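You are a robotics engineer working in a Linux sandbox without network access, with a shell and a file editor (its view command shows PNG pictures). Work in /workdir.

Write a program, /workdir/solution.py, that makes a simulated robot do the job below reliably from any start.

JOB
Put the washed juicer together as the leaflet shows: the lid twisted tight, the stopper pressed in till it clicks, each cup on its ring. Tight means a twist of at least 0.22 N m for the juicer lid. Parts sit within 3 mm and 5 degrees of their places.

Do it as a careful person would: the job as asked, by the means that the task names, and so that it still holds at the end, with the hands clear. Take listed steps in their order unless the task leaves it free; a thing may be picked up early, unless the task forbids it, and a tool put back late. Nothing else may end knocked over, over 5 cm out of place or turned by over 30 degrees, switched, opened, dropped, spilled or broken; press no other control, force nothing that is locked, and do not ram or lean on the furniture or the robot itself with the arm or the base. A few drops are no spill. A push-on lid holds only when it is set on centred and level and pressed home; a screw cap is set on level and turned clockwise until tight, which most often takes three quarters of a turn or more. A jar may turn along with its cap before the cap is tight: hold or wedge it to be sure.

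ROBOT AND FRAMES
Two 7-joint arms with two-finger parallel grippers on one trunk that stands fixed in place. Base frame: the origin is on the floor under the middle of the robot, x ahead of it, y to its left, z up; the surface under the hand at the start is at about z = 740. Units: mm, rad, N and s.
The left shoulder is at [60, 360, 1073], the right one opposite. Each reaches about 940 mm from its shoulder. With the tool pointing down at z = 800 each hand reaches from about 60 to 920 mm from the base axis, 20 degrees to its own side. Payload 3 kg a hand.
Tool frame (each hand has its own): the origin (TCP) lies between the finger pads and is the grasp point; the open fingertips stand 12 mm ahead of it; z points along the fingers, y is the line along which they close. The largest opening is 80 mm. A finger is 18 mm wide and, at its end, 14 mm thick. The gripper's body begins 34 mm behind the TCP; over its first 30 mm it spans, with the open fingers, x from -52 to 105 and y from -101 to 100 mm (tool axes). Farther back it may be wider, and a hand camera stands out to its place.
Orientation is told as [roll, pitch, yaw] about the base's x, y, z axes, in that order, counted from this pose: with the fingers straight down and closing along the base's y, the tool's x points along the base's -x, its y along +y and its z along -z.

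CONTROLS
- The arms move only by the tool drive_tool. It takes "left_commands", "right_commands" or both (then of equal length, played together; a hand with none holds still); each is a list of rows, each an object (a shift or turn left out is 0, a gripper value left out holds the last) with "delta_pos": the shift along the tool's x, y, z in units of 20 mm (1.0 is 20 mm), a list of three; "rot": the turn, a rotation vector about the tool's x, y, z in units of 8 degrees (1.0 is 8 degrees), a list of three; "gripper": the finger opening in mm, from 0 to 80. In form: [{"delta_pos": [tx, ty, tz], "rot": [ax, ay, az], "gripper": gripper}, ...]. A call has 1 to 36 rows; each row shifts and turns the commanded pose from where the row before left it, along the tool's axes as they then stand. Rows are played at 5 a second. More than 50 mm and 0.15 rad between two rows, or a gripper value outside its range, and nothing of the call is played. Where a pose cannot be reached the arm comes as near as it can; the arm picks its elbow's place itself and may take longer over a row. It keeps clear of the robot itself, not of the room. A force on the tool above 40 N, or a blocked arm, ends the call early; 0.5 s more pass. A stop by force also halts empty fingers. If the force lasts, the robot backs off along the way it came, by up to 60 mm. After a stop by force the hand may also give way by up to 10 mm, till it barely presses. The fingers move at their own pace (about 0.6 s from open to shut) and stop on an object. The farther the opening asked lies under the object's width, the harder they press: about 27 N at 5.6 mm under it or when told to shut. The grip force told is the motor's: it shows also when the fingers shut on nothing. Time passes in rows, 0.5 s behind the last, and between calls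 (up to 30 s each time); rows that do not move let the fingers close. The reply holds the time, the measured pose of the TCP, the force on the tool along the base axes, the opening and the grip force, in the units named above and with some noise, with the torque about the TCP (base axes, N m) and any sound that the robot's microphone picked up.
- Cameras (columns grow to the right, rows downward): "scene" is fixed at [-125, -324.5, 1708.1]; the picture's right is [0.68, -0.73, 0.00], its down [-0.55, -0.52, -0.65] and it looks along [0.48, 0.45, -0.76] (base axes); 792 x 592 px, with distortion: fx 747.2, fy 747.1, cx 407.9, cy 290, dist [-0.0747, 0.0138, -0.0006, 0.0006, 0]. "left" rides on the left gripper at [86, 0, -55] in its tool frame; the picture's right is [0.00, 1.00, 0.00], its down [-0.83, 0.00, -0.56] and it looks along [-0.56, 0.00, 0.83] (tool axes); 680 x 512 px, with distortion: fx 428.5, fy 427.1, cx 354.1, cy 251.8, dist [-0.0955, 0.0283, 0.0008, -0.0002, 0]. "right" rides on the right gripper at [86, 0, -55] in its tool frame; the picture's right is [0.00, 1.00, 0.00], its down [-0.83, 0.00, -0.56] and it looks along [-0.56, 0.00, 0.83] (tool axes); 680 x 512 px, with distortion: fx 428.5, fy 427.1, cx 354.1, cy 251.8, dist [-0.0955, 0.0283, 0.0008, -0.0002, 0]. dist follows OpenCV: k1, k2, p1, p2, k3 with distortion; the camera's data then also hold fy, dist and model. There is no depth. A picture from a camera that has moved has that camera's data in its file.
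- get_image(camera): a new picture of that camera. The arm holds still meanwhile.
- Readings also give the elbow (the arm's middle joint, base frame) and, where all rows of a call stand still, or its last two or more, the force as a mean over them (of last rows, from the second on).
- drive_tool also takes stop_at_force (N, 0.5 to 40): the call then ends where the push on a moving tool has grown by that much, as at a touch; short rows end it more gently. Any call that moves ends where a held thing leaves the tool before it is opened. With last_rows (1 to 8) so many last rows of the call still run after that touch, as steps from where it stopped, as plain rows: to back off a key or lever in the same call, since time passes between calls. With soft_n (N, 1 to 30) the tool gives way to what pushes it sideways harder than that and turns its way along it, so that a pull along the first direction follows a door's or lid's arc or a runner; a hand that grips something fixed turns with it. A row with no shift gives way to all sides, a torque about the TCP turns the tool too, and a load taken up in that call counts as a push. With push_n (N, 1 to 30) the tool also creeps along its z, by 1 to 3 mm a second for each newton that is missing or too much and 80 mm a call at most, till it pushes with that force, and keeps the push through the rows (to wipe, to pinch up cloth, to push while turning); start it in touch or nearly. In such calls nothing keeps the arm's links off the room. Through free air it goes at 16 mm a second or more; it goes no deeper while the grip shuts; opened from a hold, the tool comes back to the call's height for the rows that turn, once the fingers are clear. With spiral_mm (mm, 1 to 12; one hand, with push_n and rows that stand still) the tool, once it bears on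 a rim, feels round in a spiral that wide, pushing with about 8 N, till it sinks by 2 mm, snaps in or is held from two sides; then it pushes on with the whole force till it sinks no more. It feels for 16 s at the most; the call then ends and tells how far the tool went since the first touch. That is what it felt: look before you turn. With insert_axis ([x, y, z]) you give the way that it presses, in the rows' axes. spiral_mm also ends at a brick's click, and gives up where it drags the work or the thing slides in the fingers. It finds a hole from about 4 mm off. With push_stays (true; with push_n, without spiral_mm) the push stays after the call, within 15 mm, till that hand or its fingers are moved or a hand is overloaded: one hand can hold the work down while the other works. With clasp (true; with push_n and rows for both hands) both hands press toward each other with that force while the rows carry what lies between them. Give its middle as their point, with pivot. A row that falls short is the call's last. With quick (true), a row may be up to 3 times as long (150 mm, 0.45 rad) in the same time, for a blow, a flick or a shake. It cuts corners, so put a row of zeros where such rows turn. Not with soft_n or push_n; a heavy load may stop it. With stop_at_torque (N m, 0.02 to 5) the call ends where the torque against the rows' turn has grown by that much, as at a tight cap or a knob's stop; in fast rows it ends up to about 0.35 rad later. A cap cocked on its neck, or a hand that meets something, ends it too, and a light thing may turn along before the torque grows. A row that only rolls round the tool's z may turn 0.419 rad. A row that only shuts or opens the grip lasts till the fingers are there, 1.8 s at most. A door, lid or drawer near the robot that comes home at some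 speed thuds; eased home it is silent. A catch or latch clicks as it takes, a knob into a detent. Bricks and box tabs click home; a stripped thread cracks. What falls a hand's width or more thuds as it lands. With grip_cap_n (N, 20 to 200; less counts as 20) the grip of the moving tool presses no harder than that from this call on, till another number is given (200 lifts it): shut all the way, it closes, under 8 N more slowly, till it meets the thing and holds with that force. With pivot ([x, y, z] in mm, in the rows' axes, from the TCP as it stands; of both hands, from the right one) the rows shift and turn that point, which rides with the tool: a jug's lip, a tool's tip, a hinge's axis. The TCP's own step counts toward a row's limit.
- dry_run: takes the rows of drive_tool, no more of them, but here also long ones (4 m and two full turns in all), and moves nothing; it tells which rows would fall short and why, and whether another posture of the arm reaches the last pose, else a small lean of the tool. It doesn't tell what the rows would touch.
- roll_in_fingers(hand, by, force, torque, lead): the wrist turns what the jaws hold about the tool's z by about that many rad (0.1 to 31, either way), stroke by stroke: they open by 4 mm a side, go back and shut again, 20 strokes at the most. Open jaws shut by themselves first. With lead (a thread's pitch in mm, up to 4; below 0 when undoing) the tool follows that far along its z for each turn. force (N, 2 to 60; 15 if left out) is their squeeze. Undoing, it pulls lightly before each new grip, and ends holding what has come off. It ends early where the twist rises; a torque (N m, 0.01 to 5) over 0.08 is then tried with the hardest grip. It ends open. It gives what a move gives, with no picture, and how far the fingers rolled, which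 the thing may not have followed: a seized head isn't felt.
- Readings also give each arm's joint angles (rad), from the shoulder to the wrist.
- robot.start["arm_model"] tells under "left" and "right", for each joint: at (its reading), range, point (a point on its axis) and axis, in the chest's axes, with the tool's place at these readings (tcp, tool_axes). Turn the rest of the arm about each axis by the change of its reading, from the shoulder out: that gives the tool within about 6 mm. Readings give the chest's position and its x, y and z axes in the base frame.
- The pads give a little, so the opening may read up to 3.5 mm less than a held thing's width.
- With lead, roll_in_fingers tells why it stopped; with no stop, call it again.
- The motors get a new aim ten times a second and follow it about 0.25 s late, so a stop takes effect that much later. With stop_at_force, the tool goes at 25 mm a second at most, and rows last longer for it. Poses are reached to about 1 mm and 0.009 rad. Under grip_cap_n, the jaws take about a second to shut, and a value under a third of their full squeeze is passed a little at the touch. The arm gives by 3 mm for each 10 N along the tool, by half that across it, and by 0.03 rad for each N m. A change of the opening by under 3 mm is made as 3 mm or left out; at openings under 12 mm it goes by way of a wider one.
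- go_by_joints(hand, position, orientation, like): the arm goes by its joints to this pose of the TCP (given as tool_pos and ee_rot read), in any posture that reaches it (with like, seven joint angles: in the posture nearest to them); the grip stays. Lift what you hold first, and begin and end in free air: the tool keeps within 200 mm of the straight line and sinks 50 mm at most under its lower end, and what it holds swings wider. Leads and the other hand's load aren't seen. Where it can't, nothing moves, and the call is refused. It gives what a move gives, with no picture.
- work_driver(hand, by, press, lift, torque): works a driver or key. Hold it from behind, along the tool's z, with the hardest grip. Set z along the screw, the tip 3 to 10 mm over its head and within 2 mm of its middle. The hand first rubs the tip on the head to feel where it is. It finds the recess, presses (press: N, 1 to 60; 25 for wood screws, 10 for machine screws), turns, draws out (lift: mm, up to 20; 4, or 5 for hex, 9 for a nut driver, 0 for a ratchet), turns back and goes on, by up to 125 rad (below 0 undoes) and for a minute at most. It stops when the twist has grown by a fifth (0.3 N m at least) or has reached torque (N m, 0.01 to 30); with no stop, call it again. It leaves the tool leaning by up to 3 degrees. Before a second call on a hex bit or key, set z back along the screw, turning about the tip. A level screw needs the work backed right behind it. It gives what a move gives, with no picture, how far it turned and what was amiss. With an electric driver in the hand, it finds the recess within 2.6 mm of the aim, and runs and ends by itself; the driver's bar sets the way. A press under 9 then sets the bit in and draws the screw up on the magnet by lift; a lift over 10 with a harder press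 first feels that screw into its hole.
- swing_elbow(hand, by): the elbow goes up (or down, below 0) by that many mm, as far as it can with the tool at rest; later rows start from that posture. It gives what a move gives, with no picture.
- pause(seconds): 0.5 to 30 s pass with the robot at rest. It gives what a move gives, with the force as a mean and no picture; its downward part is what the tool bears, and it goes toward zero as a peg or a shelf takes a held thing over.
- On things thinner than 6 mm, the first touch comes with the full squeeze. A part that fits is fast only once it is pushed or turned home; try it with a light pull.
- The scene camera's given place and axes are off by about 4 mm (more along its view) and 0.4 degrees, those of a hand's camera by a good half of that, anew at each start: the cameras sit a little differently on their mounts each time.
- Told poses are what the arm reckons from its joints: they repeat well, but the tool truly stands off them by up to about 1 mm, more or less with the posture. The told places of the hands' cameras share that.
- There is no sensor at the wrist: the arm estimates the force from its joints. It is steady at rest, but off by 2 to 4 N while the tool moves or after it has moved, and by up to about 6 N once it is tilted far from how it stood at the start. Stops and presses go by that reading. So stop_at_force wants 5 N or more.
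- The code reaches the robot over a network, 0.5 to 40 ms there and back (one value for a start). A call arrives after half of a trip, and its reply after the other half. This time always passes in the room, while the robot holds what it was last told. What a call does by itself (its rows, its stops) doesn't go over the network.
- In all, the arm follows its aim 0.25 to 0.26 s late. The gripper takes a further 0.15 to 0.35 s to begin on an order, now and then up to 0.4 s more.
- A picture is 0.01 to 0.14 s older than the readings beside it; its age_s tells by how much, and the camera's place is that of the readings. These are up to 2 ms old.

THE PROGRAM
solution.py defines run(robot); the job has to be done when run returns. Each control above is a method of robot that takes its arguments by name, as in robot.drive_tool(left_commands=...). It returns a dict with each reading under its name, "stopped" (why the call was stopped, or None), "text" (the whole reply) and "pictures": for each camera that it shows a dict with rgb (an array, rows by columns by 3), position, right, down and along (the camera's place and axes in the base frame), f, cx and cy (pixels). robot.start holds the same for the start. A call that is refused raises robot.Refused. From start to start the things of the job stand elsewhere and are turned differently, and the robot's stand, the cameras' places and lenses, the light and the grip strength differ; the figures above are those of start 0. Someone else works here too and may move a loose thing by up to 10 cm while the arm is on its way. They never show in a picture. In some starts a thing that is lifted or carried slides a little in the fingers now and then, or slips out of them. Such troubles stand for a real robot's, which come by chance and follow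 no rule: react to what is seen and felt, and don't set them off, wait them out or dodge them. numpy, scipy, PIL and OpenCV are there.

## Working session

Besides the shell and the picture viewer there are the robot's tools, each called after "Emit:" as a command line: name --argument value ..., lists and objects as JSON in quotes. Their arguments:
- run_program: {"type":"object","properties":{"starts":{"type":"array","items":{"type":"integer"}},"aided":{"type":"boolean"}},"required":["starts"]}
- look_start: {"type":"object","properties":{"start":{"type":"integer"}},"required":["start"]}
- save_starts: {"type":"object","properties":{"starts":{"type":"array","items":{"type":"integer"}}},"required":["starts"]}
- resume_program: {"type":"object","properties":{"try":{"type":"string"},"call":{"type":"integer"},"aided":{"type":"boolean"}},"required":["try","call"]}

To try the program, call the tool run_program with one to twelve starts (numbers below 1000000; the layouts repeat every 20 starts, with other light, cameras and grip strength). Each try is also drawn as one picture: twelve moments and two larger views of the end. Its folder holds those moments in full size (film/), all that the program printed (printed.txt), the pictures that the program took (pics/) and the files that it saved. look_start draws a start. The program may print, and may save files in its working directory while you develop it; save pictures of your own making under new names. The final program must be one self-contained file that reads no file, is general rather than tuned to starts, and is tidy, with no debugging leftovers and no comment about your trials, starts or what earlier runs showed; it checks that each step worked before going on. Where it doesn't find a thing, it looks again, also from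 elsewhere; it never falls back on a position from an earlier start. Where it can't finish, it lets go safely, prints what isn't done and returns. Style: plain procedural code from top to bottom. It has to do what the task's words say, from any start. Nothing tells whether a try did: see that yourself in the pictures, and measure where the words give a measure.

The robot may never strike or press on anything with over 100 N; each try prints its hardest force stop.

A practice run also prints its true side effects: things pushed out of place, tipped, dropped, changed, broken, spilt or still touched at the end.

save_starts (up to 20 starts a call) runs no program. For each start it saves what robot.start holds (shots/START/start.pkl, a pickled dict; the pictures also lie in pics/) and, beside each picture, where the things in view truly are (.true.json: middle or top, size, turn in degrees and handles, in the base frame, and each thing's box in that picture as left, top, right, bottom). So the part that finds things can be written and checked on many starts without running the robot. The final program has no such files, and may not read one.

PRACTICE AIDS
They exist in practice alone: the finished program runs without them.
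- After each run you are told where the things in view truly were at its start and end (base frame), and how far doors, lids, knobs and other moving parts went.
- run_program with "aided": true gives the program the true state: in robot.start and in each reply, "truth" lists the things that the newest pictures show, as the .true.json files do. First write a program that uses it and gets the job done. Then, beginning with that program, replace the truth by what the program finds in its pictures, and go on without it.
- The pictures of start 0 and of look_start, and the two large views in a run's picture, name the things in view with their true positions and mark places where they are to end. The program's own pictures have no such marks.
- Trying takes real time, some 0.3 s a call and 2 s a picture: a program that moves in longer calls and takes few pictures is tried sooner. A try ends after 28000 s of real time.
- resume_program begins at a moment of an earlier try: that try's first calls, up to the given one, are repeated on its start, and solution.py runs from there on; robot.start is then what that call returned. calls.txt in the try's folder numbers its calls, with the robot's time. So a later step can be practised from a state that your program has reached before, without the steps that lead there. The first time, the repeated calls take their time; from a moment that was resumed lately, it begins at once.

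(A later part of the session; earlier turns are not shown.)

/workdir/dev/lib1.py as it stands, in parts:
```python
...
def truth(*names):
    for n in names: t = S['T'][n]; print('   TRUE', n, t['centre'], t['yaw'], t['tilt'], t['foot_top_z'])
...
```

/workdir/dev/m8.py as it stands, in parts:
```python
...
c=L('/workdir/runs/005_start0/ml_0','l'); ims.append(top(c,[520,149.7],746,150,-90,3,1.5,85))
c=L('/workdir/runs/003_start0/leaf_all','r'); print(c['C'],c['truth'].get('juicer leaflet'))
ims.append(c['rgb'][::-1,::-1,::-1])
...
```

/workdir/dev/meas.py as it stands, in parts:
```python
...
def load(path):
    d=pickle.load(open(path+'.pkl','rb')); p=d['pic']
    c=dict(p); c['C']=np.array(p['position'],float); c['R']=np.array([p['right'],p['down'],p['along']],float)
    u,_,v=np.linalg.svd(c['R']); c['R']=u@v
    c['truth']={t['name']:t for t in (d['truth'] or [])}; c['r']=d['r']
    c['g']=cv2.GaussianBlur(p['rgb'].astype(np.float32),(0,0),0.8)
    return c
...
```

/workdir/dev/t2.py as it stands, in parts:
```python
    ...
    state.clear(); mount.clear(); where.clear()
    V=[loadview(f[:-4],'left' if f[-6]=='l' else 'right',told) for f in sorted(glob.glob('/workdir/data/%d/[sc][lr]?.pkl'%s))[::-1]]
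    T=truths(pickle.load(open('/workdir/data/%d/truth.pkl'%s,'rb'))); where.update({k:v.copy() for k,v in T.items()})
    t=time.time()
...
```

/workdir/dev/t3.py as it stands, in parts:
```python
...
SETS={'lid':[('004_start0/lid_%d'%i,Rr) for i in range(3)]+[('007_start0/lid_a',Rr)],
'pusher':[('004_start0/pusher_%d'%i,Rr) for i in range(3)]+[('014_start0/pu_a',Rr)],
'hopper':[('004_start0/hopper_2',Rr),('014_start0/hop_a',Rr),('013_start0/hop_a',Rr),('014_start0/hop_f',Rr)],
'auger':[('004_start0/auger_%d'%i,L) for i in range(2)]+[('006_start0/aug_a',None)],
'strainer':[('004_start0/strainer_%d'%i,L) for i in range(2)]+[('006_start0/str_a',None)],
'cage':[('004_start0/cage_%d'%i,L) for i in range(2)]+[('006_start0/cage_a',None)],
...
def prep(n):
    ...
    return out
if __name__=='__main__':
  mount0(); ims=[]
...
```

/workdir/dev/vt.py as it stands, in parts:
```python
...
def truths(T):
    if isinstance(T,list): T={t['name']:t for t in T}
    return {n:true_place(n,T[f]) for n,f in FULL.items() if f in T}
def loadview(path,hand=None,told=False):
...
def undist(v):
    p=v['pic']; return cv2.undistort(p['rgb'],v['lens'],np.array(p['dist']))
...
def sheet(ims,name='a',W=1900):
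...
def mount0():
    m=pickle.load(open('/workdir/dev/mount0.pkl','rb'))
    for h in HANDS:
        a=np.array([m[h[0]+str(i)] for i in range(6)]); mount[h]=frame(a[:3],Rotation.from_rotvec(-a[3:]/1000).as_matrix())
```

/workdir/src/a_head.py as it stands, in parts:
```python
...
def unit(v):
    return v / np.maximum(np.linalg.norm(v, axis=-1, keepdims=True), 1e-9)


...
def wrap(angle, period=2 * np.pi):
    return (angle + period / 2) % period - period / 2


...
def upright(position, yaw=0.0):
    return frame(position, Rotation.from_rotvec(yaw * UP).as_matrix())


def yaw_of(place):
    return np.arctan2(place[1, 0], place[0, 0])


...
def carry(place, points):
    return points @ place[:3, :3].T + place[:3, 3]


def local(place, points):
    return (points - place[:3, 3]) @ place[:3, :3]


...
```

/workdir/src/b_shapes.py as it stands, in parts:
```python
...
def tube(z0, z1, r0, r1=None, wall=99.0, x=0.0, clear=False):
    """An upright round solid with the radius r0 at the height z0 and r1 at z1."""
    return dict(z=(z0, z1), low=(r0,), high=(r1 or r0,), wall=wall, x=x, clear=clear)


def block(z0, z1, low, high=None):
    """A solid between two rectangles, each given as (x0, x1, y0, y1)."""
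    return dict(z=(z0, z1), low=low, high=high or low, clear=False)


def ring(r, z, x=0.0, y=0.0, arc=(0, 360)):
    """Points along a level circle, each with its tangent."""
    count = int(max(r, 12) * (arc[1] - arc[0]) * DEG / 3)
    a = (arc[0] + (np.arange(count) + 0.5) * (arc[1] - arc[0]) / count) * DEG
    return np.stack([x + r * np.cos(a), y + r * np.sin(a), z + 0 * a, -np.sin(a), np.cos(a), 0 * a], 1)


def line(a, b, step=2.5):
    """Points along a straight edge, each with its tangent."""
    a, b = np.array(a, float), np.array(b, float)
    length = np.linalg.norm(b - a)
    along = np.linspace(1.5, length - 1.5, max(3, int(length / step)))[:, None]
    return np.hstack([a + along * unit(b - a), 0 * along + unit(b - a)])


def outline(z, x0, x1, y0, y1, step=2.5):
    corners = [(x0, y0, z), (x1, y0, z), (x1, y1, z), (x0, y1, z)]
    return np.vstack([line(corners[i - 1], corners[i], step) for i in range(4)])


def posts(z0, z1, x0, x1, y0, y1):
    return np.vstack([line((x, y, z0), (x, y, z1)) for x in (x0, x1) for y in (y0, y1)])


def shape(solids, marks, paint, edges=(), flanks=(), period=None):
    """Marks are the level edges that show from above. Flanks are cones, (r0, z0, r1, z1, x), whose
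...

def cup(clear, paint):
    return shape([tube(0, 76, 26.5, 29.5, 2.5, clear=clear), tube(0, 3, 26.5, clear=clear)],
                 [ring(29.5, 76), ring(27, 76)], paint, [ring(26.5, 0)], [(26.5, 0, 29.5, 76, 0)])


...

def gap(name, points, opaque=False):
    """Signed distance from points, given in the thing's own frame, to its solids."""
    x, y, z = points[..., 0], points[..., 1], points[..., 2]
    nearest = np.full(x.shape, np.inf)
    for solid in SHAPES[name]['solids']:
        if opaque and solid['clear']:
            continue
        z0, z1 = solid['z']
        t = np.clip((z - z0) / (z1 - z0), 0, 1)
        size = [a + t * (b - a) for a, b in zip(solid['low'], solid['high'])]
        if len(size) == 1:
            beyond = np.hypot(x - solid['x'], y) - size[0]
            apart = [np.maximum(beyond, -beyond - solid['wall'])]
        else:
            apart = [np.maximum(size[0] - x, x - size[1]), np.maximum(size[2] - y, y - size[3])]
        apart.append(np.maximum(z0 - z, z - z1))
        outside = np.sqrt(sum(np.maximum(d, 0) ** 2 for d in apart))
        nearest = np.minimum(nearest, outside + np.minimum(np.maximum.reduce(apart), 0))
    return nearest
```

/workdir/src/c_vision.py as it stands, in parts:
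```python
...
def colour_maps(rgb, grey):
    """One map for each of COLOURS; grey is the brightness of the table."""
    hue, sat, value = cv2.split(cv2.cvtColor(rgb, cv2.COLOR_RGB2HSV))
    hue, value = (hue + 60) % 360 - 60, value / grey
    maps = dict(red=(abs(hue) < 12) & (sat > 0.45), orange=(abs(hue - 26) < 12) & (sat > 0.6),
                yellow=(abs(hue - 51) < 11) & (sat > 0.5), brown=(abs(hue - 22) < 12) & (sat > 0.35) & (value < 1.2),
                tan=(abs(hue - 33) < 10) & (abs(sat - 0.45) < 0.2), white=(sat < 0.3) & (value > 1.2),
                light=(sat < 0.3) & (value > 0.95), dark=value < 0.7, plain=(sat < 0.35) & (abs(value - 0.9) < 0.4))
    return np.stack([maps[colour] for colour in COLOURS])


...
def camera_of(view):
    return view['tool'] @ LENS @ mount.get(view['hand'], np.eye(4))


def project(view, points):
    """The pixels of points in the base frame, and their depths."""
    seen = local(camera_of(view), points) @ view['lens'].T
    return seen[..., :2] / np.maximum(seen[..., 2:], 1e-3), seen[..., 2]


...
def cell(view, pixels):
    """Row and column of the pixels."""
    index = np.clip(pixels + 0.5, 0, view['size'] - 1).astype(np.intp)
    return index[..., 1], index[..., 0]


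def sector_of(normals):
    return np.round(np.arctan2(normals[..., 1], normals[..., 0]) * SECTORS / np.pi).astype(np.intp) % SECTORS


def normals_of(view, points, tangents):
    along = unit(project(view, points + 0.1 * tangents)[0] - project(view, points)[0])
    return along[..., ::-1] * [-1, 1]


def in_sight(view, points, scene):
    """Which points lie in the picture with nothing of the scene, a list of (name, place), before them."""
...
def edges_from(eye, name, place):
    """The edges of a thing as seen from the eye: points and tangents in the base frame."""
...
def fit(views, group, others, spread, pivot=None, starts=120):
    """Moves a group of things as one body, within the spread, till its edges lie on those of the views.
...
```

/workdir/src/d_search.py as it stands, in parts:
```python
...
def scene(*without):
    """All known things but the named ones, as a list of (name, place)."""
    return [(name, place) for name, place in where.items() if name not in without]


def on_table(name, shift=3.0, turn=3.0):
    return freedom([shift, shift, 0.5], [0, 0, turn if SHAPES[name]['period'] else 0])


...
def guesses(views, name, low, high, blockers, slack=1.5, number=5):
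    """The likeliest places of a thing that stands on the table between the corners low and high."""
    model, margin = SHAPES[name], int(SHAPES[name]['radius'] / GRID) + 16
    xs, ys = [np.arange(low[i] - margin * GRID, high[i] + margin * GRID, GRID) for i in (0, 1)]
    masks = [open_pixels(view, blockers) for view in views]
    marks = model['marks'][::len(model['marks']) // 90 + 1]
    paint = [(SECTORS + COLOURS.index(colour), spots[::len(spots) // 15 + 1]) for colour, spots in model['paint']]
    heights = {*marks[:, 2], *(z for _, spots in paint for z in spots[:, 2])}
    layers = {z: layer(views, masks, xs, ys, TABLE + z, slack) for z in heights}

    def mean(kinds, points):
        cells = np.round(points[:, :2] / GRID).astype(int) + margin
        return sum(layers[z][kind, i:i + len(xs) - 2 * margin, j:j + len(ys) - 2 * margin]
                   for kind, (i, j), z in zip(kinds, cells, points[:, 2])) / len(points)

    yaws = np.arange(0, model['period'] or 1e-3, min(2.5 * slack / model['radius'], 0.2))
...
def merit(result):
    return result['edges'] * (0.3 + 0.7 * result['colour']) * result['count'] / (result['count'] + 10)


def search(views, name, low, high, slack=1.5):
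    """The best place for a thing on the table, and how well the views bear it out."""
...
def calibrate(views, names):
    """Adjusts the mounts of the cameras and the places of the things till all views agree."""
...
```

```bash
cd /workdir/src; python - <<'E'
s=open('b_shapes.py').read()
a=s.index("def cup(clear"); b=s.index("def gap(")
new='''def cup(clear, paint, edges):
    return shape([tube(0, 76, 26.5, 29.5, 2.5, clear=clear), tube(0, 4, 26.5, clear=clear)],
                 [ring(29.6, 76), ring(26.9, 76)], paint, [ring(26.5, 0), *edges], [(26.5, 0, 29.5, 76, 0)])


SHAPES = {
    'motor': shape(
        [block(0, 6, (-140, 140, -65, 65)), tube(6, 95, 60, 57), tube(95, 102, 55.8, wall=4.3), tube(95, 126, 7, 5)],
        [ring(r, 6, x) for r in (31.6, 33.4) for x in (-100, 100)]
        + [ring(r, 102, arc=(-70, 250)) for r in (51.6, 55.8)],
        [('red', ring(25, 95), ring(40, 95)),
         ('light', *[line((x - 18, y, 6), (x + 18, y, 6)) for x in (-100, 100) for y in (-45, -41)])],
        [line((-105, y, 6), (105, y, 6), 6) for y in (-65, 65)] + [line((x, -30, 6), (x, 30, 6)) for x in (-140, 140)],
        period=2 * np.pi),
    'leaflet': shape(
        [block(0, 265, (-210, 210, -96, 96), (-210, 210, 52, 56))],
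        [line((-210, -96, 1), (210, -96, 1), 5)],
        [('white', line((-207, -93, 5), (207, -93, 5), 5)), ('plain', outline(0, -235, 235, -112, -104, 10))],
        [line((x, -96, 1), (x, 52, 265), 5) for x in (-210, 210)], period=2 * np.pi),
    'block': shape(
        [block(0, 18, (-20, 20, -20, 20))], [outline(18, -20, 20, -20, 20), ring(6.5, 18)],
        [('tan', ring(14, 18))], [outline(0, -20, 20, -20, 20), posts(0, 18, -20, 20, -20, 20)], period=np.pi / 2),
    'hopper': shape(
        [tube(0, 16, 28, wall=3), tube(16, 36.5, 28, 44, 5), tube(36.5, 45, 44, wall=3.5)],
        [ring(44, 45), ring(40.5, 45)], [('red', ring(42, 45), ring(33, 29))],
        [ring(44, 36.5), ring(40.5, 36.5), ring(20.5, 16), ring(28, 0)], [(28, 0, 28, 16, 0), (44, 36.5, 44, 45, 0)]),
    'bowl': shape(
        [tube(0, 50, 49.5, wall=2.5, clear=True), tube(0, 4, 49.5, wall=37), tube(0, 29, 11.5, x=-90),
         block(10, 22, (-82, -49, -8, 8)), block(0, 14, (-11, 11, -56, -49)), block(8, 12, (49, 92, -16, 16)),
         block(12, 30, (48, 93, -16.5, -14.5)), block(12, 30, (48, 93, 14.5, 16.5))],
        [ring(49.5, 50), ring(47, 50), ring(49.5, 4), ring(12.5, 4), ring(11.5, 29, -90), ring(6, 29, -90),
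         outline(14, -11, 11, -56, -49.5), *[line((50, y, 30), (93, y, 30)) for y in (-16.5, 16.5)]],
        [('orange', outline(14, -9, 9, -55, -51.5)), ('dark', ring(30, 4), ring(8, 29, -90))],
        [line((-79, y, 22), (-52, y, 22)) for y in (-8, 8)] + [line((50, y, 30), (93, y, 30)) for y in (-14.5, 14.5)],
        [(11.5, 0, 11.5, 29, -90), (49.5, 0, 49.5, 50, 0)], period=2 * np.pi),
    'seal': shape(
        [tube(0, 12, 17.7, wall=9.4)], [ring(17.7, 12), ring(8.3, 12)], [('white', ring(13, 12))],
        [ring(17.7, 0), ring(8.3, 0)], [(17.7, 0, 17.7, 12, 0)]),
    'gate': shape(
        [block(0, 32, (-5, 5, -13.5, 13.5))], [outline(32, -5, 5, -13.5, 13.5, 1.5)],
        [('yellow', outline(32, -2, 2, -10.5, 10.5))],
        [outline(0, -5, 5, -13.5, 13.5, 1.5), posts(0, 32, -5, 5, -13.5, 13.5)], period=np.pi),
    'stopper': shape(
        [tube(0, 11, 6), tube(11, 24, 11)], [ring(11, 24)], [('orange', ring(7, 24))],
        [ring(11, 12), ring(6, 0)], [(11, 12, 11, 24, 0), (6, 0, 6, 11, 0)]),
    'auger': shape(
        [tube(0, 30, 19.5, 27), tube(30, 48, 28), tube(48, 58, 27, 20), tube(58, 74, 11)],
        [ring(11, 74)], [('brown', ring(6, 74), ring(17, 58))],
        [ring(11, 58), ring(19.5, 0)], [(11, 58, 11, 74, 0)]),
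    'cage': shape(
        [tube(0, 6, 45.5, wall=4.3), tube(6, 44, 45.5, wall=4.3, clear=True), tube(44, 55, 45.5, wall=4.3)],
        [ring(r, z) for r in (45.5, 41.2) for z in (55, 6)], [('light', ring(43.5, 55))],
        [ring(r, z) for r in (45.5, 41.2) for z in (44, 0)]),
    'strainer': shape(
        [tube(0, 8, 24.5, wall=6.2), tube(8, 51.5, 24.5, 37.5, 2), tube(51.5, 63.5, 39.5, wall=3.3)],
        [ring(39.5, 63.5), ring(36.2, 63.5)], [('dark', ring(37.8, 63.5))],
        [ring(39.5, 51.5), ring(36.2, 52), ring(24.3, 8), ring(18.5, 7), ring(24.5, 0)],
        [(24.5, 8, 37.5, 51, 0), (39.5, 51.5, 39.5, 63.5, 0)]),
    'lid': shape(
        [tube(0, 14, 53.7, wall=3.3), tube(14, 36, 49.7, wall=2.5, clear=True),
         tube(36, 50, 49.7, 24.6, 5, clear=True), tube(50, 95, 24.6, wall=4, clear=True)],
        [ring(24.6, 95), ring(20.6, 95), ring(53.7, 14), ring(49.7, 36), ring(20.6, 50)], [('plain', ring(35, 44))],
        [ring(53.7, 0), ring(47.2, 14), ring(24.6, 50.5)], [(24.6, 50, 24.6, 95, 0)]),
    'pulp cup': cup(False, [('dark', ring(28, 76), ring(10, 60))], []),
    'pusher': shape(
        [tube(0, 43, 19), tube(43, 50, 19, 25), tube(50, 53, 25), tube(53, 86, 14), tube(86, 88, 14, 11)],
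        [ring(13.8, 86.5), ring(25, 53)], [('dark', ring(7, 88), ring(20, 53))],
        [ring(18.8, 0), ring(14, 53)], [(14, 53, 14, 85, 0), (19, 0, 19, 43, 0)]),
    'juice cup': cup(True, [('plain', ring(28, 76))], [ring(23.8, 4.5)]),
    'finger': shape(
        [block(-12, 12, (-9, 9, 0, 16), (-9, 9, 0, 14)), block(-36, -12, (-11, 11, 2, 30), (-10, 10, 0, 18))],
        [outline(12, -9, 9, 0, 14)], []),
}


'''
open('b_shapes.py','w').write(s[:a]+new+s[b:])
E
cd ../dev; cat > t4.py <<'E'
from t3 import *
import vt
def features(n):
    """split the edge samples into single features"""
    E=SHAPES[n]['edges']; step=np.linalg.norm(np.diff(E[:,:3],axis=0),axis=1); turn=np.linalg.norm(np.diff(E[:,3:],axis=0),axis=1)
    cut=[0]+[i+1 for i in range(len(step)) if turn[i]>0.5 or abs((E[i+1,:3]-E[i,:3])@np.cross(unit(E[i,3:]+E[i+1,3:]),UP))>0.3 or (abs(E[i,5])<.1 and abs(E[i+1,2]-E[i,2])>.05) or step[i]>12]+[len(E)]
    return [E[a:b] for a,b in zip(cut,cut[1:]) if b-a>2]
def report(n,S,wide=1.0):
    print('==',n,np.round([s[3]['edges'] for s in S],2)[:8])
    F=features(n)+list(SHAPES[n]['flanks'])
    for f in F:
        A=[];b=[];ap=[];sl=[]
        for v,P,oth,r in S:
            if isinstance(f,tuple):
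                keep=SHAPES[n]['edges'],SHAPES[n]['flanks']; SHAPES[n]['edges']=np.zeros((0,6)); SHAPES[n]['flanks']=[f]
                pts,tg=edges_from(camera_of(v)[:3,3],n,P); SHAPES[n]['edges'],SHAPES[n]['flanks']=keep
                if not len(pts): continue
                q=local(P,pts); out=unit((q-[f[4],0,0])*[1,1,0]); t=((q[:,2]-f[1])/(f[3]-f[1]))[:,None]; d1,d2=out*(1-t),out*t; lab='flank %s'%(f,)
            else:
                pts,tg=carry(P,f[:,:3]),f[:,3:]@P[:3,:3].T
                if np.ptp(f[:,3])>.3:
                    k=len(f)//3; rr=np.linalg.norm(f[k,:3]-f[0,:3])/np.linalg.norm(f[k,3:]-f[0,3:]); d1=np.cross(f[:,3:],UP); lab='ring r%.1f z%.1f x%.0f'%(rr,f[0,2],(f[0,:3]-rr*d1[0])[0]); d2=UP+0*d1
                else:
                    d1=np.cross(f[:,3:],UP) if abs(f[0,5])<.3 else 0*f[:,3:]+[1,0,0]; d1=abs(d1); d2=np.cross(f[:,3:],d1); d2*=np.sign(d2.sum(1))[:,None]; lab='line %s %s'%(f[0,:3].round(1).tolist(),f[-1,:3].round(1).tolist())
            ok=in_sight(v,pts,[(n,P)]+oth)
            if not ok.any(): continue
            px,d=project(v,pts[ok]); nn=normals_of(v,pts[ok],tg[ok]); way=v['points'][v['nearest'][(sector_of(nn),*cell(v,px))]]-px
            ac=(way*nn).sum(1); tang=np.linalg.norm(way,axis=1)-1>abs(ac)+1
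            A.append(np.stack([((project(v,pts[ok]+(dd[ok]@P[:3,:3].T))[0]-px)*nn).sum(1) for dd in (d1,d2)],1)); b.append(np.where(tang,99,ac)); sl.append(np.hypot(.8,.25*428/d))
        if not A: continue
        A,b,sl=np.vstack(A),np.concatenate(b),np.concatenate(sl)
        g=np.stack(np.meshgrid(np.arange(-2,2.01,.1)*wide,np.arange(-3,3.01,.15)*wide),-1).reshape(-1,2)
        sc=np.exp(-.5*((b-g@A.T)/sl)**2).mean(1); k=np.argmax(sc-0.004*(g**2).sum(1)/wide**2)
        print('  %-48s n%4d hit %.2f -> %+.1f %+.1f  %.2f'%(lab,len(b),np.exp(-.5*(b/sl)**2).mean(),*g[k],sc[k]))
SETS['gate']=[('004_start0/gate_%d'%i,L) for i in range(2)]+[('012_start0/gate_c',L),('008_start0/gate_a',None)]
SETS['leaflet']=[('003_start0/leaf_all',Rr),('009_start20/sl5',L)]
SETS['block']=[('004_start0/block_0',L),('004_start0/auger_0',L)]
SETS['bowl']+=[('005_start0/bowl_a',None)]
if __name__=='__main__':
    mount0()
    for n in sys.argv[1:] or [k for k in SETS if k!='spout']: report(n,prep(n),4 if n=='leaflet' else 1)
E
python t4.py
```

```text
== lid [0.6  0.7  0.61 0.65]
  ring r24.6 z95.0 x0                              n 204 hit 0.69 -> +0.1 -0.3  0.75
  ring r20.6 z95.0 x-0                             n 172 hit 0.69 -> +0.3 -0.0  0.77
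  ring r53.7 z14.0 x0                              n 448 hit 0.46 -> +0.1 +0.1  0.47
  ring r49.7 z36.0 x0                              n 416 hit 0.75 -> +0.0 +0.3  0.78
  ring r20.6 z50.0 x-0                             n 172 hit 0.67 -> +0.2 -0.0  0.70
  ring r53.7 z0.0 x0                               n 130 hit 0.82 -> +0.0 +0.3  0.83
  ring r47.2 z14.0 x0                              n 392 hit 0.63 -> -0.1 -0.3  0.65
  ring r24.6 z50.5 x0                              n 204 hit 0.58 -> +0.2 +0.3  0.64
  flank (24.6, 50, 24.6, 95, 0)                    n 108 hit 0.73 -> -0.2 +0.1  0.74
== pusher [0.87 0.65 0.61 0.6 ]
  ring r13.8 z86.5 x-0                             n 105 hit 0.64 -> +0.1 -0.5  0.70
  ring r25.0 z53.0 x0                              n 172 hit 0.78 -> +0.0 -0.0  0.78
  ring r18.8 z0.0 x0                               n  56 hit 0.61 -> +0.1 +0.1  0.61
  ring r14.0 z53.0 x0                              n  46 hit 0.40 -> -0.4 +0.1  0.52
  flank (14, 53, 14, 85, 0)                        n  72 hit 0.71 -> +0.2 -0.2  0.72
  flank (19, 0, 19, 43, 0)                         n  70 hit 0.61 -> +0.1 +0.4  0.66
== hopper [0.81 0.89 0.87 0.86]
  ring r44.0 z45.0 x0                              n 337 hit 0.85 -> +0.0 +0.1  0.87
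  ring r40.5 z45.0 x0                              n 309 hit 0.90 -> +0.0 -0.0  0.90
  ring r44.0 z36.5 x0                              n 147 hit 0.91 -> +0.0 -0.2  0.92
  ring r40.5 z36.5 x0                              n 184 hit 0.86 -> +0.0 -0.2  0.87
  ring r20.5 z16.0 x0                              n 136 hit 0.84 -> +0.0 -0.2  0.86
  ring r28.0 z0.0 x0                               n  52 hit 0.63 -> +0.5 +1.2  0.79
  flank (28, 0, 28, 16, 0)                         n  10 hit 0.36 -> +0.3 +0.9  0.71
  flank (44, 36.5, 44, 45, 0)                      n  24 hit 0.86 -> +0.0 +0.1  0.89
== auger [0.75 0.67 0.61]
  ring r11.0 z74.0 x0                              n  75 hit 0.71 -> +0.0 -0.2  0.72
  ring r11.0 z58.0 x0                              n  27 hit 0.37 -> -0.2 +1.0  0.73
  ring r19.5 z0.0 x0                               n  27 hit 0.75 -> -0.1 -0.3  0.76
  flank (11, 58, 11, 74, 0)                        n  24 hit 0.70 -> +0.0 -0.0  0.70
== strainer [0.75 0.67 0.76]
  ring r39.5 z63.5 x0                              n 237 hit 0.85 -> +0.1 -0.2  0.88
  ring r36.2 z63.5 x0                              n 216 hit 0.75 -> +0.0 -0.0  0.75
  ring r39.5 z51.5 x0                              n  69 hit 0.86 -> +0.0 +0.3  0.89
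  ring r36.2 z52.0 x0                              n 163 hit 0.77 -> -0.2 +0.4  0.80
  ring r24.3 z8.0 x0                               n  28 hit 0.24 -> +0.5 -0.0  0.35
  ring r18.5 z7.0 x0                               n  74 hit 0.62 -> -0.1 +0.1  0.62
  ring r24.5 z0.0 x0                               n  41 hit 0.40 -> +1.0 +3.0  0.60
  flank (24.5, 8, 37.5, 51, 0)                     n  36 hit 0.34 -> +0.1 -0.3  0.35
  flank (39.5, 51.5, 39.5, 63.5, 0)                n  16 hit 0.96 -> -0.1 +0.1  0.98
== cage [0.68 0.74 0.71]
  ring r45.5 z55.0 x0                              n 274 hit 0.89 -> +0.0 -0.2  0.91
  ring r45.5 z6.0 x0                               n 269 hit 0.72 -> +0.1 +0.3  0.78
  ring r41.2 z55.0 x-0                             n 248 hit 0.59 -> +0.1 -0.8  0.70
  ring r41.2 z6.0 x-0                              n 240 hit 0.83 -> +0.0 +0.1  0.84
  ring r45.5 z44.0 x0                              n  74 hit 0.76 -> +0.1 +0.1  0.77
  ring r45.5 z0.0 x0                               n  74 hit 0.67 -> +0.1 +0.9  0.70
  ring r41.2 z44.0 x-0                             n 191 hit 0.78 -> +0.0 +0.1  0.80
  ring r41.2 z0.0 x-0                              n 180 hit 0.36 -> +1.5 -2.1  0.55
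== bowl [0.67 0.63 0.59 0.6  0.68]
  ring r49.5 z50.0 x-0                             n 515 hit 0.63 -> +0.1 -0.0  0.63
  ring r47.0 z50.0 x0                              n 490 hit 0.83 -> +0.0 -0.2  0.83
  ring r49.5 z4.0 x-0                              n 480 hit 0.65 -> +0.1 -0.0  0.65
  ring r12.5 z4.0 x0                               n 130 hit 0.53 -> +0.4 -0.0  0.62
  ring r11.5 z29.0 x-90                            n 100 hit 0.46 -> +0.2 -0.2  0.47
  ring r6.0 z29.0 x-90                             n 100 hit 0.54 -> +0.0 -0.5  0.57
  line [-11.0, -51.0, 14.0] [-11.0, -54.5, 14.0]   n  15 hit 0.32 -> -0.6 +2.4  0.77
  line [-9.5, -56.0, 14.0] [9.5, -56.0, 14.0]      n  40 hit 0.57 -> +0.3 -0.5  0.64
  line [11.0, -54.5, 14.0] [11.0, -51.0, 14.0]     n  15 hit 0.26 -> +0.9 +2.4  0.73
  line [9.5, -49.5, 14.0] [-9.5, -49.5, 14.0]      n  40 hit 0.27 -> +1.0 +2.1  0.86
  line [51.5, -16.5, 30.0] [91.5, -16.5, 30.0]     n  85 hit 0.72 -> -0.5 +0.9  0.90
  line [51.5, 16.5, 30.0] [91.5, 16.5, 30.0]       n  85 hit 0.52 -> +0.4 +0.3  0.71
  line [-77.5, -8.0, 22.0] [-53.5, -8.0, 22.0]     n  48 hit 0.44 -> +0.0 +1.3  0.61
  line [-77.5, 8.0, 22.0] [-53.5, 8.0, 22.0]       n  48 hit 0.31 -> -0.2 +3.0  0.42
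  line [51.5, -14.5, 30.0] [91.5, -14.5, 30.0]     n  85 hit 0.67 -> +0.3 +0.1  0.76
  line [51.5, 14.5, 30.0] [91.5, 14.5, 30.0]       n  85 hit 0.75 -> +0.0 -0.2  0.76
  flank (11.5, 0, 11.5, 29, -90)                   n  73 hit 0.42 -> -0.8 +0.1  0.51
  flank (49.5, 0, 49.5, 50, 0)                     n 158 hit 0.65 -> +0.3 +0.1  0.73
== motor [0.78 0.79 0.68 0.87]
  ring r31.6 z6.0 x-100                            n 195 hit 0.83 -> -0.3 +0.3  0.90
  ring r31.6 z6.0 x100                             n 167 hit 0.73 -> -0.3 -0.3  0.84
  ring r33.4 z6.0 x-100                            n 199 hit 0.76 -> +0.2 +0.6  0.89
  ring r33.4 z6.0 x100                             n 167 hit 0.86 -> +0.2 -0.0  0.89
  ring r51.6 z102.0 x0                             n 384 hit 0.65 -> +0.1 +0.1  0.67
  ring r55.8 z102.0 x-0                            n 412 hit 0.83 -> +0.0 -0.0  0.83
  line [-103.5, -65.0, 6.0] [103.5, -65.0, 6.0]    n 102 hit 0.67 -> +0.1 +0.4  0.69
  line [-103.5, 65.0, 6.0] [103.5, 65.0, 6.0]      n  60 hit 0.67 -> +0.1 -1.2  0.78
  line [-140.0, -28.5, 6.0] [-140.0, 28.5, 6.0]    n  72 hit 0.93 -> -0.6 -1.4  0.97
  line [140.0, -28.5, 6.0] [140.0, 28.5, 6.0]      n  75 hit 0.84 -> +0.9 -1.7  0.88
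== seal [0.72 0.82 0.74]
  ring r17.7 z12.0 x0                              n 111 hit 0.89 -> +0.2 -0.3  0.95
  ring r8.3 z12.0 x0                               n  75 hit 0.92 -> +0.0 +0.3  0.97
  ring r17.7 z0.0 x0                               n  38 hit 0.57 -> +0.0 +0.1  0.57
  ring r8.3 z0.0 x0                                n  38 hit 0.22 -> +0.8 -0.0  0.89
  flank (17.7, 0, 17.7, 12, 0)                     n  16 hit 0.91 -> +0.1 +0.1  0.97
== stopper [0.96 0.74 0.61 0.71]
  ring r11.0 z24.0 x0                              n 100 hit 0.91 -> -0.1 -0.2  0.92
  ring r11.0 z12.0 x0                              n  41 hit 0.34 -> -0.1 +1.5  0.86
  ring r6.0 z0.0 x0                                n  37 hit 0.47 -> -0.2 -0.2  0.48
  flank (11, 12, 11, 24, 0)                        n  24 hit 0.98 -> -0.1 -0.0  0.98
  flank (6, 0, 6, 11, 0)                           n   6 hit 0.67 -> -0.5 +1.0  0.75
== pulp cup [0.84 0.87 0.88 0.88]
  ring r29.6 z76.0 x0                              n 244 hit 0.90 -> +0.1 -0.0  0.92
  ring r26.9 z76.0 x0                              n 224 hit 0.93 -> -0.1 -0.0  0.95
  ring r26.5 z0.0 x0                               n  81 hit 0.69 -> +0.1 +0.6  0.71
  flank (26.5, 0, 29.5, 76, 0)                     n 180 hit 0.83 -> +0.0 +0.1  0.84
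== juice cup [0.37 0.78 0.78]
  ring r29.6 z76.0 x0                              n 183 hit 0.71 -> -0.1 +0.6  0.75
  ring r26.9 z76.0 x0                              n 168 hit 0.80 -> +0.0 -0.2  0.81
  ring r26.5 z0.0 x0                               n 165 hit 0.36 -> -0.1 -1.8  0.43
  ring r23.8 z4.5 x0                               n 147 hit 0.69 -> -0.1 +0.3  0.70
  flank (26.5, 0, 29.5, 76, 0)                     n 120 hit 0.61 -> +0.2 -0.0  0.62
== gate [0.73 0.72 0.79 0.8 ]
  line [-5.0, 12.0, 32.0] [-5.0, -12.0, 32.0]      n  72 hit 0.94 -> +0.1 -0.0  0.97
  line [-3.5, -13.5, 32.0] [3.5, -13.5, 32.0]      n  24 hit 0.80 -> +0.2 -0.3  0.99
  line [5.0, -12.0, 32.0] [5.0, 12.0, 32.0]        n  72 hit 0.94 -> +0.1 -0.2  0.94
  line [3.5, 13.5, 32.0] [-3.5, 13.5, 32.0]        n  24 hit 0.85 -> -0.2 -0.0  0.98
  line [-5.0, 12.0, 0.0] [-5.0, -12.0, 0.0]        n  36 hit 0.44 -> -0.8 +0.4  0.60
  line [-3.5, -13.5, 0.0] [3.5, -13.5, 0.0]        n   8 hit 0.36 -> -0.5 -0.6  0.68
  line [5.0, -12.0, 0.0] [5.0, 12.0, 0.0]          n  18 hit 0.36 -> -0.7 -0.0  0.93
  line [3.5, 13.5, 0.0] [-3.5, 13.5, 0.0]          n   2 hit 1.00 -> +0.0 -0.2  1.00
  line [-5.0, -13.5, 1.5] [-5.0, -13.5, 30.5]      n  40 hit 0.72 -> +0.0 +0.3  0.88
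  line [-5.0, 13.5, 1.5] [-5.0, 13.5, 30.5]        n  28 hit 0.72 -> +0.4 -0.2  0.85
  line [5.0, -13.5, 1.5] [5.0, -13.5, 30.5]        n  18 hit 0.64 -> +0.0 -0.0  0.64
  line [5.0, 13.5, 1.5] [5.0, 13.5, 30.5]          n  18 hit 0.76 -> +0.3 -0.6  0.83
== leaflet [0.84 0.78]
  line [-208.5, -96.0, 1.0] [208.5, -96.0, 1.0]    n 168 hit 0.99 -> +0.0 -0.0  0.99
  line [-210.0, -95.3, 2.3] [-210.0, 51.3, 263.7]  n  98 hit 0.70 -> -1.2 +1.8  0.71
  line [210.0, -95.3, 2.3] [210.0, 51.3, 263.7]    n 113 hit 0.64 -> +0.4 +0.6  0.64
== block [0.79 0.81]
  line [-20.0, 18.5, 18.0] [-20.0, -18.5, 18.0]    n  24 hit 0.96 -> -0.1 -0.0  0.99
  line [-18.5, -20.0, 18.0] [18.5, -20.0, 18.0]    n  32 hit 0.70 -> -0.6 +1.6  0.95
  line [20.0, -18.5, 18.0] [20.0, 18.5, 18.0]      n  32 hit 0.77 -> +0.4 -1.7  0.91
  line [18.5, 20.0, 18.0] [-18.5, 20.0, 18.0]      n  22 hit 0.98 -> +0.0 -0.2  0.98
  ring r6.5 z18.0 x0                               n  50 hit 0.71 -> +0.4 +0.1  0.98
  line [-18.5, -20.0, 0.0] [18.5, -20.0, 0.0]      n  32 hit 0.89 -> +0.3 -0.8  0.95
  line [20.0, -18.5, 0.0] [20.0, 18.5, 0.0]        n  16 hit 0.72 -> -0.3 +0.1  0.85
  line [-20.0, -20.0, 1.5] [-20.0, -20.0, 16.5]    n  14 hit 0.73 -> +1.1 -1.2  0.95
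  line [-20.0, 20.0, 1.5] [-20.0, 20.0, 16.5]      n   5 hit 0.94 -> +0.0 -0.0  0.94
  line [20.0, -20.0, 1.5] [20.0, -20.0, 16.5]      n  14 hit 0.83 -> +0.0 +0.1  0.86
  line [20.0, 20.0, 1.5] [20.0, 20.0, 16.5]        n   8 hit 0.87 -> +0.0 -0.5  0.87
```

```bash
cd /workdir/src; python - <<'E'
s=open('b_shapes.py').read()
def rep(a,b):
    global s
    assert a in s,a
    s=s.replace(a,b)
rep("(31.6, 33.4)","(31.3, 33.6)")
rep("[tube(0, 16, 28, wall=3), tube(16, 36.5, 28, 44, 5)","[tube(0, 16, 28.3, wall=3), tube(16, 36.5, 28.3, 44, 5)")
rep("ring(28, 0)], [(28, 0, 28, 16, 0)","ring(28.3, 0.5)], [(28.3, 0, 28.3, 16, 0)")
rep("block(10, 22, (-82, -49, -8, 8)), block(0, 14, (-11, 11, -56, -49))","block(10, 24, (-82, -49, -8, 8)), block(0, 16, (-11, 11, -56, -49))")
rep("outline(14, -11, 11, -56, -49.5), *[line((50, y, 30), (93, y, 30)) for y in (-16.5, 16.5)]","outline(16, -11, 11, -56, -49), *[line((50, y, 30), (93, y, 30)) for y in (-16.8, 16.8)]")
rep("outline(14, -9, 9, -55, -51.5)","outline(16, -9, 9, -55, -51)")
rep("line((-79, y, 22), (-52, y, 22))","line((-79, y, 24), (-52, y, 24))")
rep("for y in (-14.5, 14.5)]","for y in (-14.4, 14.4)]")
rep("ring(12.5, 4)","ring(12.8, 4)")
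rep("[(11.5, 0, 11.5, 29, -90)","[(10.8, 0, 11.5, 29, -90)")
rep("[ring(17.7, 0), ring(8.3, 0)]","[ring(17.7, 0), ring(9, 0)]")
rep("[tube(0, 11, 6), tube(11, 24, 11)]","[tube(0, 13.5, 5.8), tube(13.5, 24, 11)]")
rep("[ring(11, 12), ring(6, 0)], [(11, 12, 11, 24, 0), (6, 0, 6, 11, 0)]","[ring(11, 13.5), ring(5.8, 0)], [(11, 13.5, 11, 24, 0), (5.8, 0, 5.8, 13.5, 0)]")
rep("[ring(11, 58), ring(19.5, 0)]","[ring(11, 59), ring(19.5, 0)]")
rep("[ring(r, z) for r in (45.5, 41.2) for z in (44, 0)]","[ring(45.5, 44), ring(41.2, 44), ring(45.5, 0.5)]")
rep("ring(36.2, 52), ring(24.3, 8), ring(18.5, 7), ring(24.5, 0)]","ring(36, 52.3), ring(18.4, 7), ring(25, 1.5)]")
rep("ring(20.6, 95), ring(53.7, 14), ring(49.7, 36), ring(20.6, 50)","ring(20.8, 95), ring(53.7, 14), ring(49.7, 36.3), ring(20.8, 50)")
rep("ring(24.6, 50.5)","ring(24.7, 50.8)")
rep("ring(13.8, 86.5)","ring(13.9, 86)")
rep("ring(14, 53)]","ring(13.7, 53)]")
open('b_shapes.py','w').write(s)
E
cd ../dev; cat > t5.py <<'E'
from vt import *
import collections
# colour statistics at the paint spots, true places
ST=collections.defaultdict(list)
for s in range(20,40):
    state.clear(); mount.clear(); where.clear()
    V=[loadview(f[:-4],'left' if f[-6]=='l' else 'right') for f in sorted(glob.glob('/workdir/data/%d/[sc][lr]?.pkl'%s))[::-1]]
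    T=truths(pickle.load(open('/workdir/data/%d/truth.pkl'%s,'rb'))); where.update({k:v.copy() for k,v in T.items()})
    names=[n for n in T if n!='leaflet']
    for k in range(2): res=calibrate(V,names)
    pickle.dump((dict(mount),dict(where)),open('/workdir/data/%d/cal.pkl'%s,'wb'))
    print(s,len(T),{h:int(np.median(state['greys'][h])) for h in HANDS},end=' | ')
    for v in V:
        rgb=cv2.GaussianBlur(undist(v).astype(np.float32),(0,0),.8); hsv=cv2.cvtColor(rgb,cv2.COLOR_RGB2HSV); g=np.median(state['greys'][v['hand']])
        for n,P in where.items():
            for c,sp in SHAPES[n]['paint']:
                p=carry(P,sp); ok=in_sight(v,p,scene())
                if ok.sum()>5:
                    x=hsv[cell(v,project(v,p[ok])[0])]; x[:,0]=(x[:,0]+60)%360-60; x[:,2]/=g
                    ST[n,c].append(np.append(np.median(x,0),v['colours'][(COLOURS.index(c),*cell(v,project(v,p[ok])[0]))].mean()))
print()
for k,x in ST.items():
    x=np.array(x); print(k,len(x),*['%s %s'%(t,np.percentile(x[:,i],[2,15,50,85,98]).round(2 if i else 0).tolist()) for i,t in enumerate(['h','s','v','hit'])])
E
python t5.py
```

```text
20 15 {'left': 121, 'right': 151} | 21 15 {'left': 116, 'right': 138} | 22 15 {'left': 107, 'right': 148} | 23 15 {'left': 114, 'right': 151} | 24 15 {'left': 108, 'right': 126} | 25 15 {'left': 120, 'right': 153} | 26 15 {'left': 105, 'right': 154} | 27 15 {'left': 117, 'right': 146} | 28 15 {'left': 93, 'right': 115} | 29 15 {'left': 113, 'right': 144} | 30 15 {'left': 100, 'right': 126} | 31 15 {'left': 117, 'right': 161} | 32 15 {'left': 129, 'right': 155} | 33 15 {'left': 97, 'right': 115} | 34 15 {'left': 113, 'right': 135} | 35 15 {'left': 106, 'right': 141} | 36 15 {'left': 113, 'right': 118} | 37 15 {'left': 105, 'right': 136} | 38 15 {'left':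 92, 'right': 130} | 39 15 {'left': 117, 'right': 138} | 
('leaflet', 'white') 272 h [24.0, 27.0, 33.0, 42.0, 125.0] s [0.02, 0.05, 0.11, 0.15, 0.21] v [0.85, 1.11, 1.3, 1.55, 1.69] hit [0.0, 0.21, 0.94, 1.0, 1.0]
('leaflet', 'plain') 279 h [26.0, 42.0, 152.0, 208.0, 225.0] s [0.01, 0.02, 0.04, 0.08, 0.13] v [0.47, 0.69, 0.89, 1.07, 1.19] hit [0.4, 0.88, 1.0, 1.0, 1.0]
('hopper', 'red') 95 h [0.0, 1.0, 2.0, 3.0, 4.0] s [0.41, 0.59, 0.65, 0.69, 0.74] v [0.87, 0.99, 1.12, 1.24, 1.37] hit [0.46, 0.82, 1.0, 1.0, 1.0]
('lid', 'plain') 173 h [3.0, 38.0, 208.0, 217.0, 241.0] s [0.01, 0.02, 0.05, 0.11, 0.13] v [0.8, 0.85, 0.93, 1.1, 1.24] hit [0.9, 1.0, 1.0, 1.0, 1.0]
('pulp cup', 'dark') 85 h [-7.0, 12.0, 31.0, 225.0, 255.0] s [0.01, 0.02, 0.05, 0.09, 0.16] v [0.23, 0.36, 0.58, 0.83, 1.04] hit [0.19, 0.32, 0.88, 1.0, 1.0]
('stopper', 'orange') 149 h [23.0, 24.0, 25.0, 27.0, 29.0] s [0.67, 0.77, 0.81, 0.85, 0.87] v [0.97, 1.3, 1.69, 2.0, 2.34] hit [1.0, 1.0, 1.0, 1.0, 1.0]
('pusher', 'dark') 94 h [-17.0, 9.0, 27.0, 225.0, 266.0] s [0.02, 0.02, 0.06, 0.11, 0.18] v [0.21, 0.34, 0.54, 0.83, 1.18] hit [0.15, 0.25, 1.0, 1.0, 1.0]
('motor', 'red') 201 h [-3.0, 0.0, 2.0, 3.0, 5.0] s [0.22, 0.34, 0.63, 0.71, 0.73] v [0.66, 0.94, 1.25, 1.6, 1.99] hit [0.0, 0.26, 1.0, 1.0, 1.0]
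('motor', 'light') 248 h [-5.0, 16.0, 26.0, 40.0, 220.0] s [0.01, 0.03, 0.07, 0.13, 0.18] v [0.62, 0.78, 1.02, 1.25, 1.44] hit [0.0, 0.29, 0.59, 0.77, 0.89]
('block', 'tan') 164 h [28.0, 30.0, 32.0, 33.0, 35.0] s [0.32, 0.38, 0.44, 0.5, 0.54] v [0.88, 1.21, 1.46, 1.72, 1.9] hit [1.0, 1.0, 1.0, 1.0, 1.0]
('auger', 'brown') 104 h [19.0, 21.0, 22.0, 23.0, 24.0] s [0.24, 0.38, 0.45, 0.52, 0.58] v [0.42, 0.59, 0.74, 0.93, 1.15] hit [0.36, 0.55, 0.9, 1.0, 1.0]
('bowl', 'dark') 147 h [-16.0, 8.0, 37.0, 218.0, 259.0] s [0.01, 0.03, 0.04, 0.09, 0.14] v [0.34, 0.38, 0.43, 0.71, 0.84] hit [0.08, 0.48, 0.91, 1.0, 1.0]
('gate', 'yellow') 136 h [43.0, 45.0, 47.0, 49.0, 52.0] s [0.67, 0.72, 0.77, 0.8, 0.82] v [0.97, 1.22, 1.65, 1.94, 2.18] hit [1.0, 1.0, 1.0, 1.0, 1.0]
('strainer', 'dark') 73 h [-21.0, 16.0, 33.0, 234.0, 255.0] s [0.02, 0.03, 0.05, 0.1, 0.14] v [0.31, 0.38, 0.45, 0.52, 0.62] hit [0.78, 1.0, 1.0, 1.0, 1.0]
('bowl', 'orange') 115 h [12.0, 22.0, 24.0, 25.0, 26.0] s [0.22, 0.72, 0.78, 0.8, 0.82] v [0.91, 1.2, 1.5, 1.75, 1.93] hit [0.0, 0.65, 1.0, 1.0, 1.0]
('cage', 'light') 120 h [-26.0, 2.0, 28.0, 235.0, 262.0] s [0.01, 0.02, 0.04, 0.08, 0.12] v [0.7, 0.82, 1.17, 1.41, 1.5] hit [0.0, 0.05, 1.0, 1.0, 1.0]
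('seal', 'white') 134 h [27.0, 30.0, 35.0, 52.0, 108.0] s [0.01, 0.04, 0.08, 0.15, 0.21] v [1.07, 1.45, 1.72, 2.03, 2.26] hit [0.0, 1.0, 1.0, 1.0, 1.0]
('juice cup', 'plain') 56 h [43.0, 113.0, 204.0, 214.0, 229.0] s [0.01, 0.02, 0.04, 0.08, 0.15] v [0.87, 0.91, 0.97, 1.05, 1.1] hit [0.98, 1.0, 1.0, 1.0, 1.0]
```

```bash
cd /workdir/src; python - <<'E'
s=open('c_vision.py').read()
a=s.index("    maps = dict(red="); b=s.index("    return np.stack([maps[colour]")
s=s[:a]+'''    maps = dict(red=(abs(hue) < 11) & (sat > 0.3), orange=(abs(hue - 25) < 10) & (sat > 0.62),
                yellow=(abs(hue - 50) < 12) & (sat > 0.5), brown=(abs(hue - 21) < 7) & (sat > 0.28) & (value < 1.3),
                tan=(abs(hue - 33) < 7) & (abs(sat - 0.45) < 0.18), white=(sat < 0.28) & (value > 1.1),
                light=(sat < 0.25) & (value > 0.9), dark=(sat < 0.35) & (value < 0.75),
                plain=(sat < 0.2) & (abs(value - 0.9) < 0.35))
'''+s[b:]
open('c_vision.py','w').write(s)
E
cd ../dev; cat > t6.py <<'E'
from vt import *
LOW,HIGH=np.array([230,-450]),np.array([980,720])
for s in map(int,sys.argv[1:]):
    state.clear(); mount.clear(); where.clear()
    V=[loadview(f[:-4],'left' if f[-6]=='l' else 'right') for f in sorted(glob.glob('/workdir/data/%d/s[lr]?.pkl'%s))[::-1]]
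    T=truths(pickle.load(open('/workdir/data/%d/truth.pkl'%s,'rb')))
    t=time.time(); out=[]
    for n in SHAPES:
        if n=='finger': continue
        m,P=search(V,n,LOW,HIGH,3.0 if n in('motor','leaflet') else 1.5); where[n]=P
        if n=='motor':
            calibrate(V,['motor']); 
            ms=[merit(fit(V,[(n,Q)],[],on_table(n))) for Q in (where[n],where[n]@upright([0,0,0],np.pi))]; out.append('flip %.2f %.2f'%tuple(ms))
        e=np.linalg.norm((P-T[n])[:2,3]); ey=wrap(yaw_of(P)-yaw_of(T[n]),SHAPES[n]['period'])/DEG if SHAPES[n]['period'] else 0
        out.append('%s %.2f%s'%(n[:6],m,' !!%.0f/%.0f'%(e,ey) if e>4 or abs(ey)>4 else ''))
    print(s,' '.join(out),'%.0fs'%(time.time()-t),flush=True)
E
export OMP_NUM_THREADS=1 OPENBLAS_NUM_THREADS=1; python t6.py 20 21 22 & python t6.py 23 24 25; wait
```

```text
Traceback (most recent call last):
  File "/workdir/dev/t6.py", line 10, in <module>
    m,P=search(V,n,LOW,HIGH,3.0 if n in('motor','leaflet') else 1.5); where[n]=P
        ~~~~~~^^^^^^^^^^^^^^^^^^^^^^^^^^^^^^^^^^^^^^^^^^^^^^^^^^^^^^
  File "<string>", line 511, in search
  File "<string>", line 486, in guesses
  File "<string>", line 478, in mean
  File "<string>", line 478, in <genexpr>
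KeyError: np.float64(5.999999999999999)
Traceback (most recent call last):
  File "/workdir/dev/t6.py", line 10, in <module>
    m,P=search(V,n,LOW,HIGH,3.0 if n in('motor','leaflet') else 1.5); where[n]=P
        ~~~~~~^^^^^^^^^^^^^^^^^^^^^^^^^^^^^^^^^^^^^^^^^^^^^^^^^^^^^^
  File "<string>", line 511, in search
  File "<string>", line 486, in guesses
  File "<string>", line 478, in mean
  File "<string>", line 478, in <genexpr>
KeyError: np.float64(5.999999999999999)
```

```bash
cd /workdir/src; sed -i 's/heights = {\*marks\[:, 2\], \*(z for _, spots in paint for z in spots\[:, 2\])}/heights = {round(z) for points in [marks] + [spots for _, spots in paint] for z in points[:, 2]}/; s/return sum(layers\[z\]\[kind/return sum(layers[round(z)][kind/' d_search.py; cd ../dev; export OMP_NUM_THREADS=1 OPENBLAS_NUM_THREADS=1; python t6.py 20 21 22 & python t6.py 23 24 25; wait
```

```text
23 flip 0.63 0.53 motor 0.50 leafle 0.71 block 0.83 hopper 0.64 bowl 0.61 seal 0.75 gate 0.70 stoppe 0.67 auger 0.44 !!4/0 cage 0.76 strain 0.66 lid 0.55 pulp c 0.59 pusher 0.47 juice  0.48 35s
20 flip 0.63 0.55 motor 0.55 leafle 0.39 !!473/95 block 0.84 hopper 0.13 !!761/0 bowl 0.57 seal 0.65 gate 0.71 stoppe 0.58 auger 0.47 cage 0.20 !!489/0 strain 0.62 lid 0.26 !!10/0 pulp c 0.15 !!375/0 pusher 0.48 juice  0.26 !!393/0 36s
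24 flip 0.55 0.43 motor 0.41 leafle 0.73 block 0.75 hopper 0.59 bowl 0.62 seal 0.62 gate 0.66 stoppe 0.66 auger 0.46 cage 0.74 strain 0.66 lid 0.57 pulp c 0.49 pusher 0.42 juice  0.49 39s
21 flip 0.63 0.53 motor 0.53 leafle 0.60 block 0.85 hopper 0.62 bowl 0.53 seal 0.76 gate 0.68 stoppe 0.62 auger 0.46 cage 0.72 strain 0.53 lid 0.56 pulp c 0.60 pusher 0.63 juice  0.51 38s
25 flip 0.57 0.49 motor 0.45 leafle 0.83 block 0.77 hopper 0.56 bowl 0.60 seal 0.59 gate 0.72 stoppe 0.70 auger 0.43 cage 0.68 strain 0.69 lid 0.58 pulp c 0.65 pusher 0.48 juice  0.61 52s
22 flip 0.64 0.54 motor 0.49 leafle 0.83 block 0.71 hopper 0.70 bowl 0.64 seal 0.71 gate 0.69 stoppe 0.65 auger 0.49 cage 0.65 strain 0.68 lid 0.61 pulp c 0.58 pusher 0.51 juice  0.53 57s
```

```bash
cd /workdir/dev; cat > m9.py <<'E'
from vt import *
ims=[]
for s,f in ((20,'sl5'),(27,'sl5'),(37,'sl5'),(32,'sl5')):
    m,w=pickle.load(open('/workdir/data/%d/cal.pkl'%s,'rb')); mount.update(m)
    v=loadview('/workdir/data/%d/%s'%(s,f),'left'); P=w['leaflet']
    x=np.arange(-230,230,.5); z=np.arange(280,-10,-.5)
    pts=np.stack([x[None]+0*z[:,None],-96+z[:,None]*148/265+0*x[None],z[:,None]+0*x[None]],-1)
    px=project(v,carry(P,pts))[0].astype(np.float32)
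    im=cv2.remap(undist(v),px[...,0],px[...,1],cv2.INTER_CUBIC)[:,:,::-1].copy()
    for t in range(-200,201,50): cv2.line(im,(int((t+230)*2),0),(int((t+230)*2),600),(0,255,255),1); cv2.putText(im,str(t),(int((t+230)*2)+2,12),0,.4,(0,255,255),1)
    for t in range(0,281,20): cv2.line(im,(0,int((280-t)*2)),(30,int((280-t)*2)),(0,255,255),1); cv2.putText(im,str(t),(2,int((280-t)*2)-2),0,.4,(0,255,255),1)
    ims.append(im)
sheet(ims)
E
python m9.py
```

```text
(no output)
```

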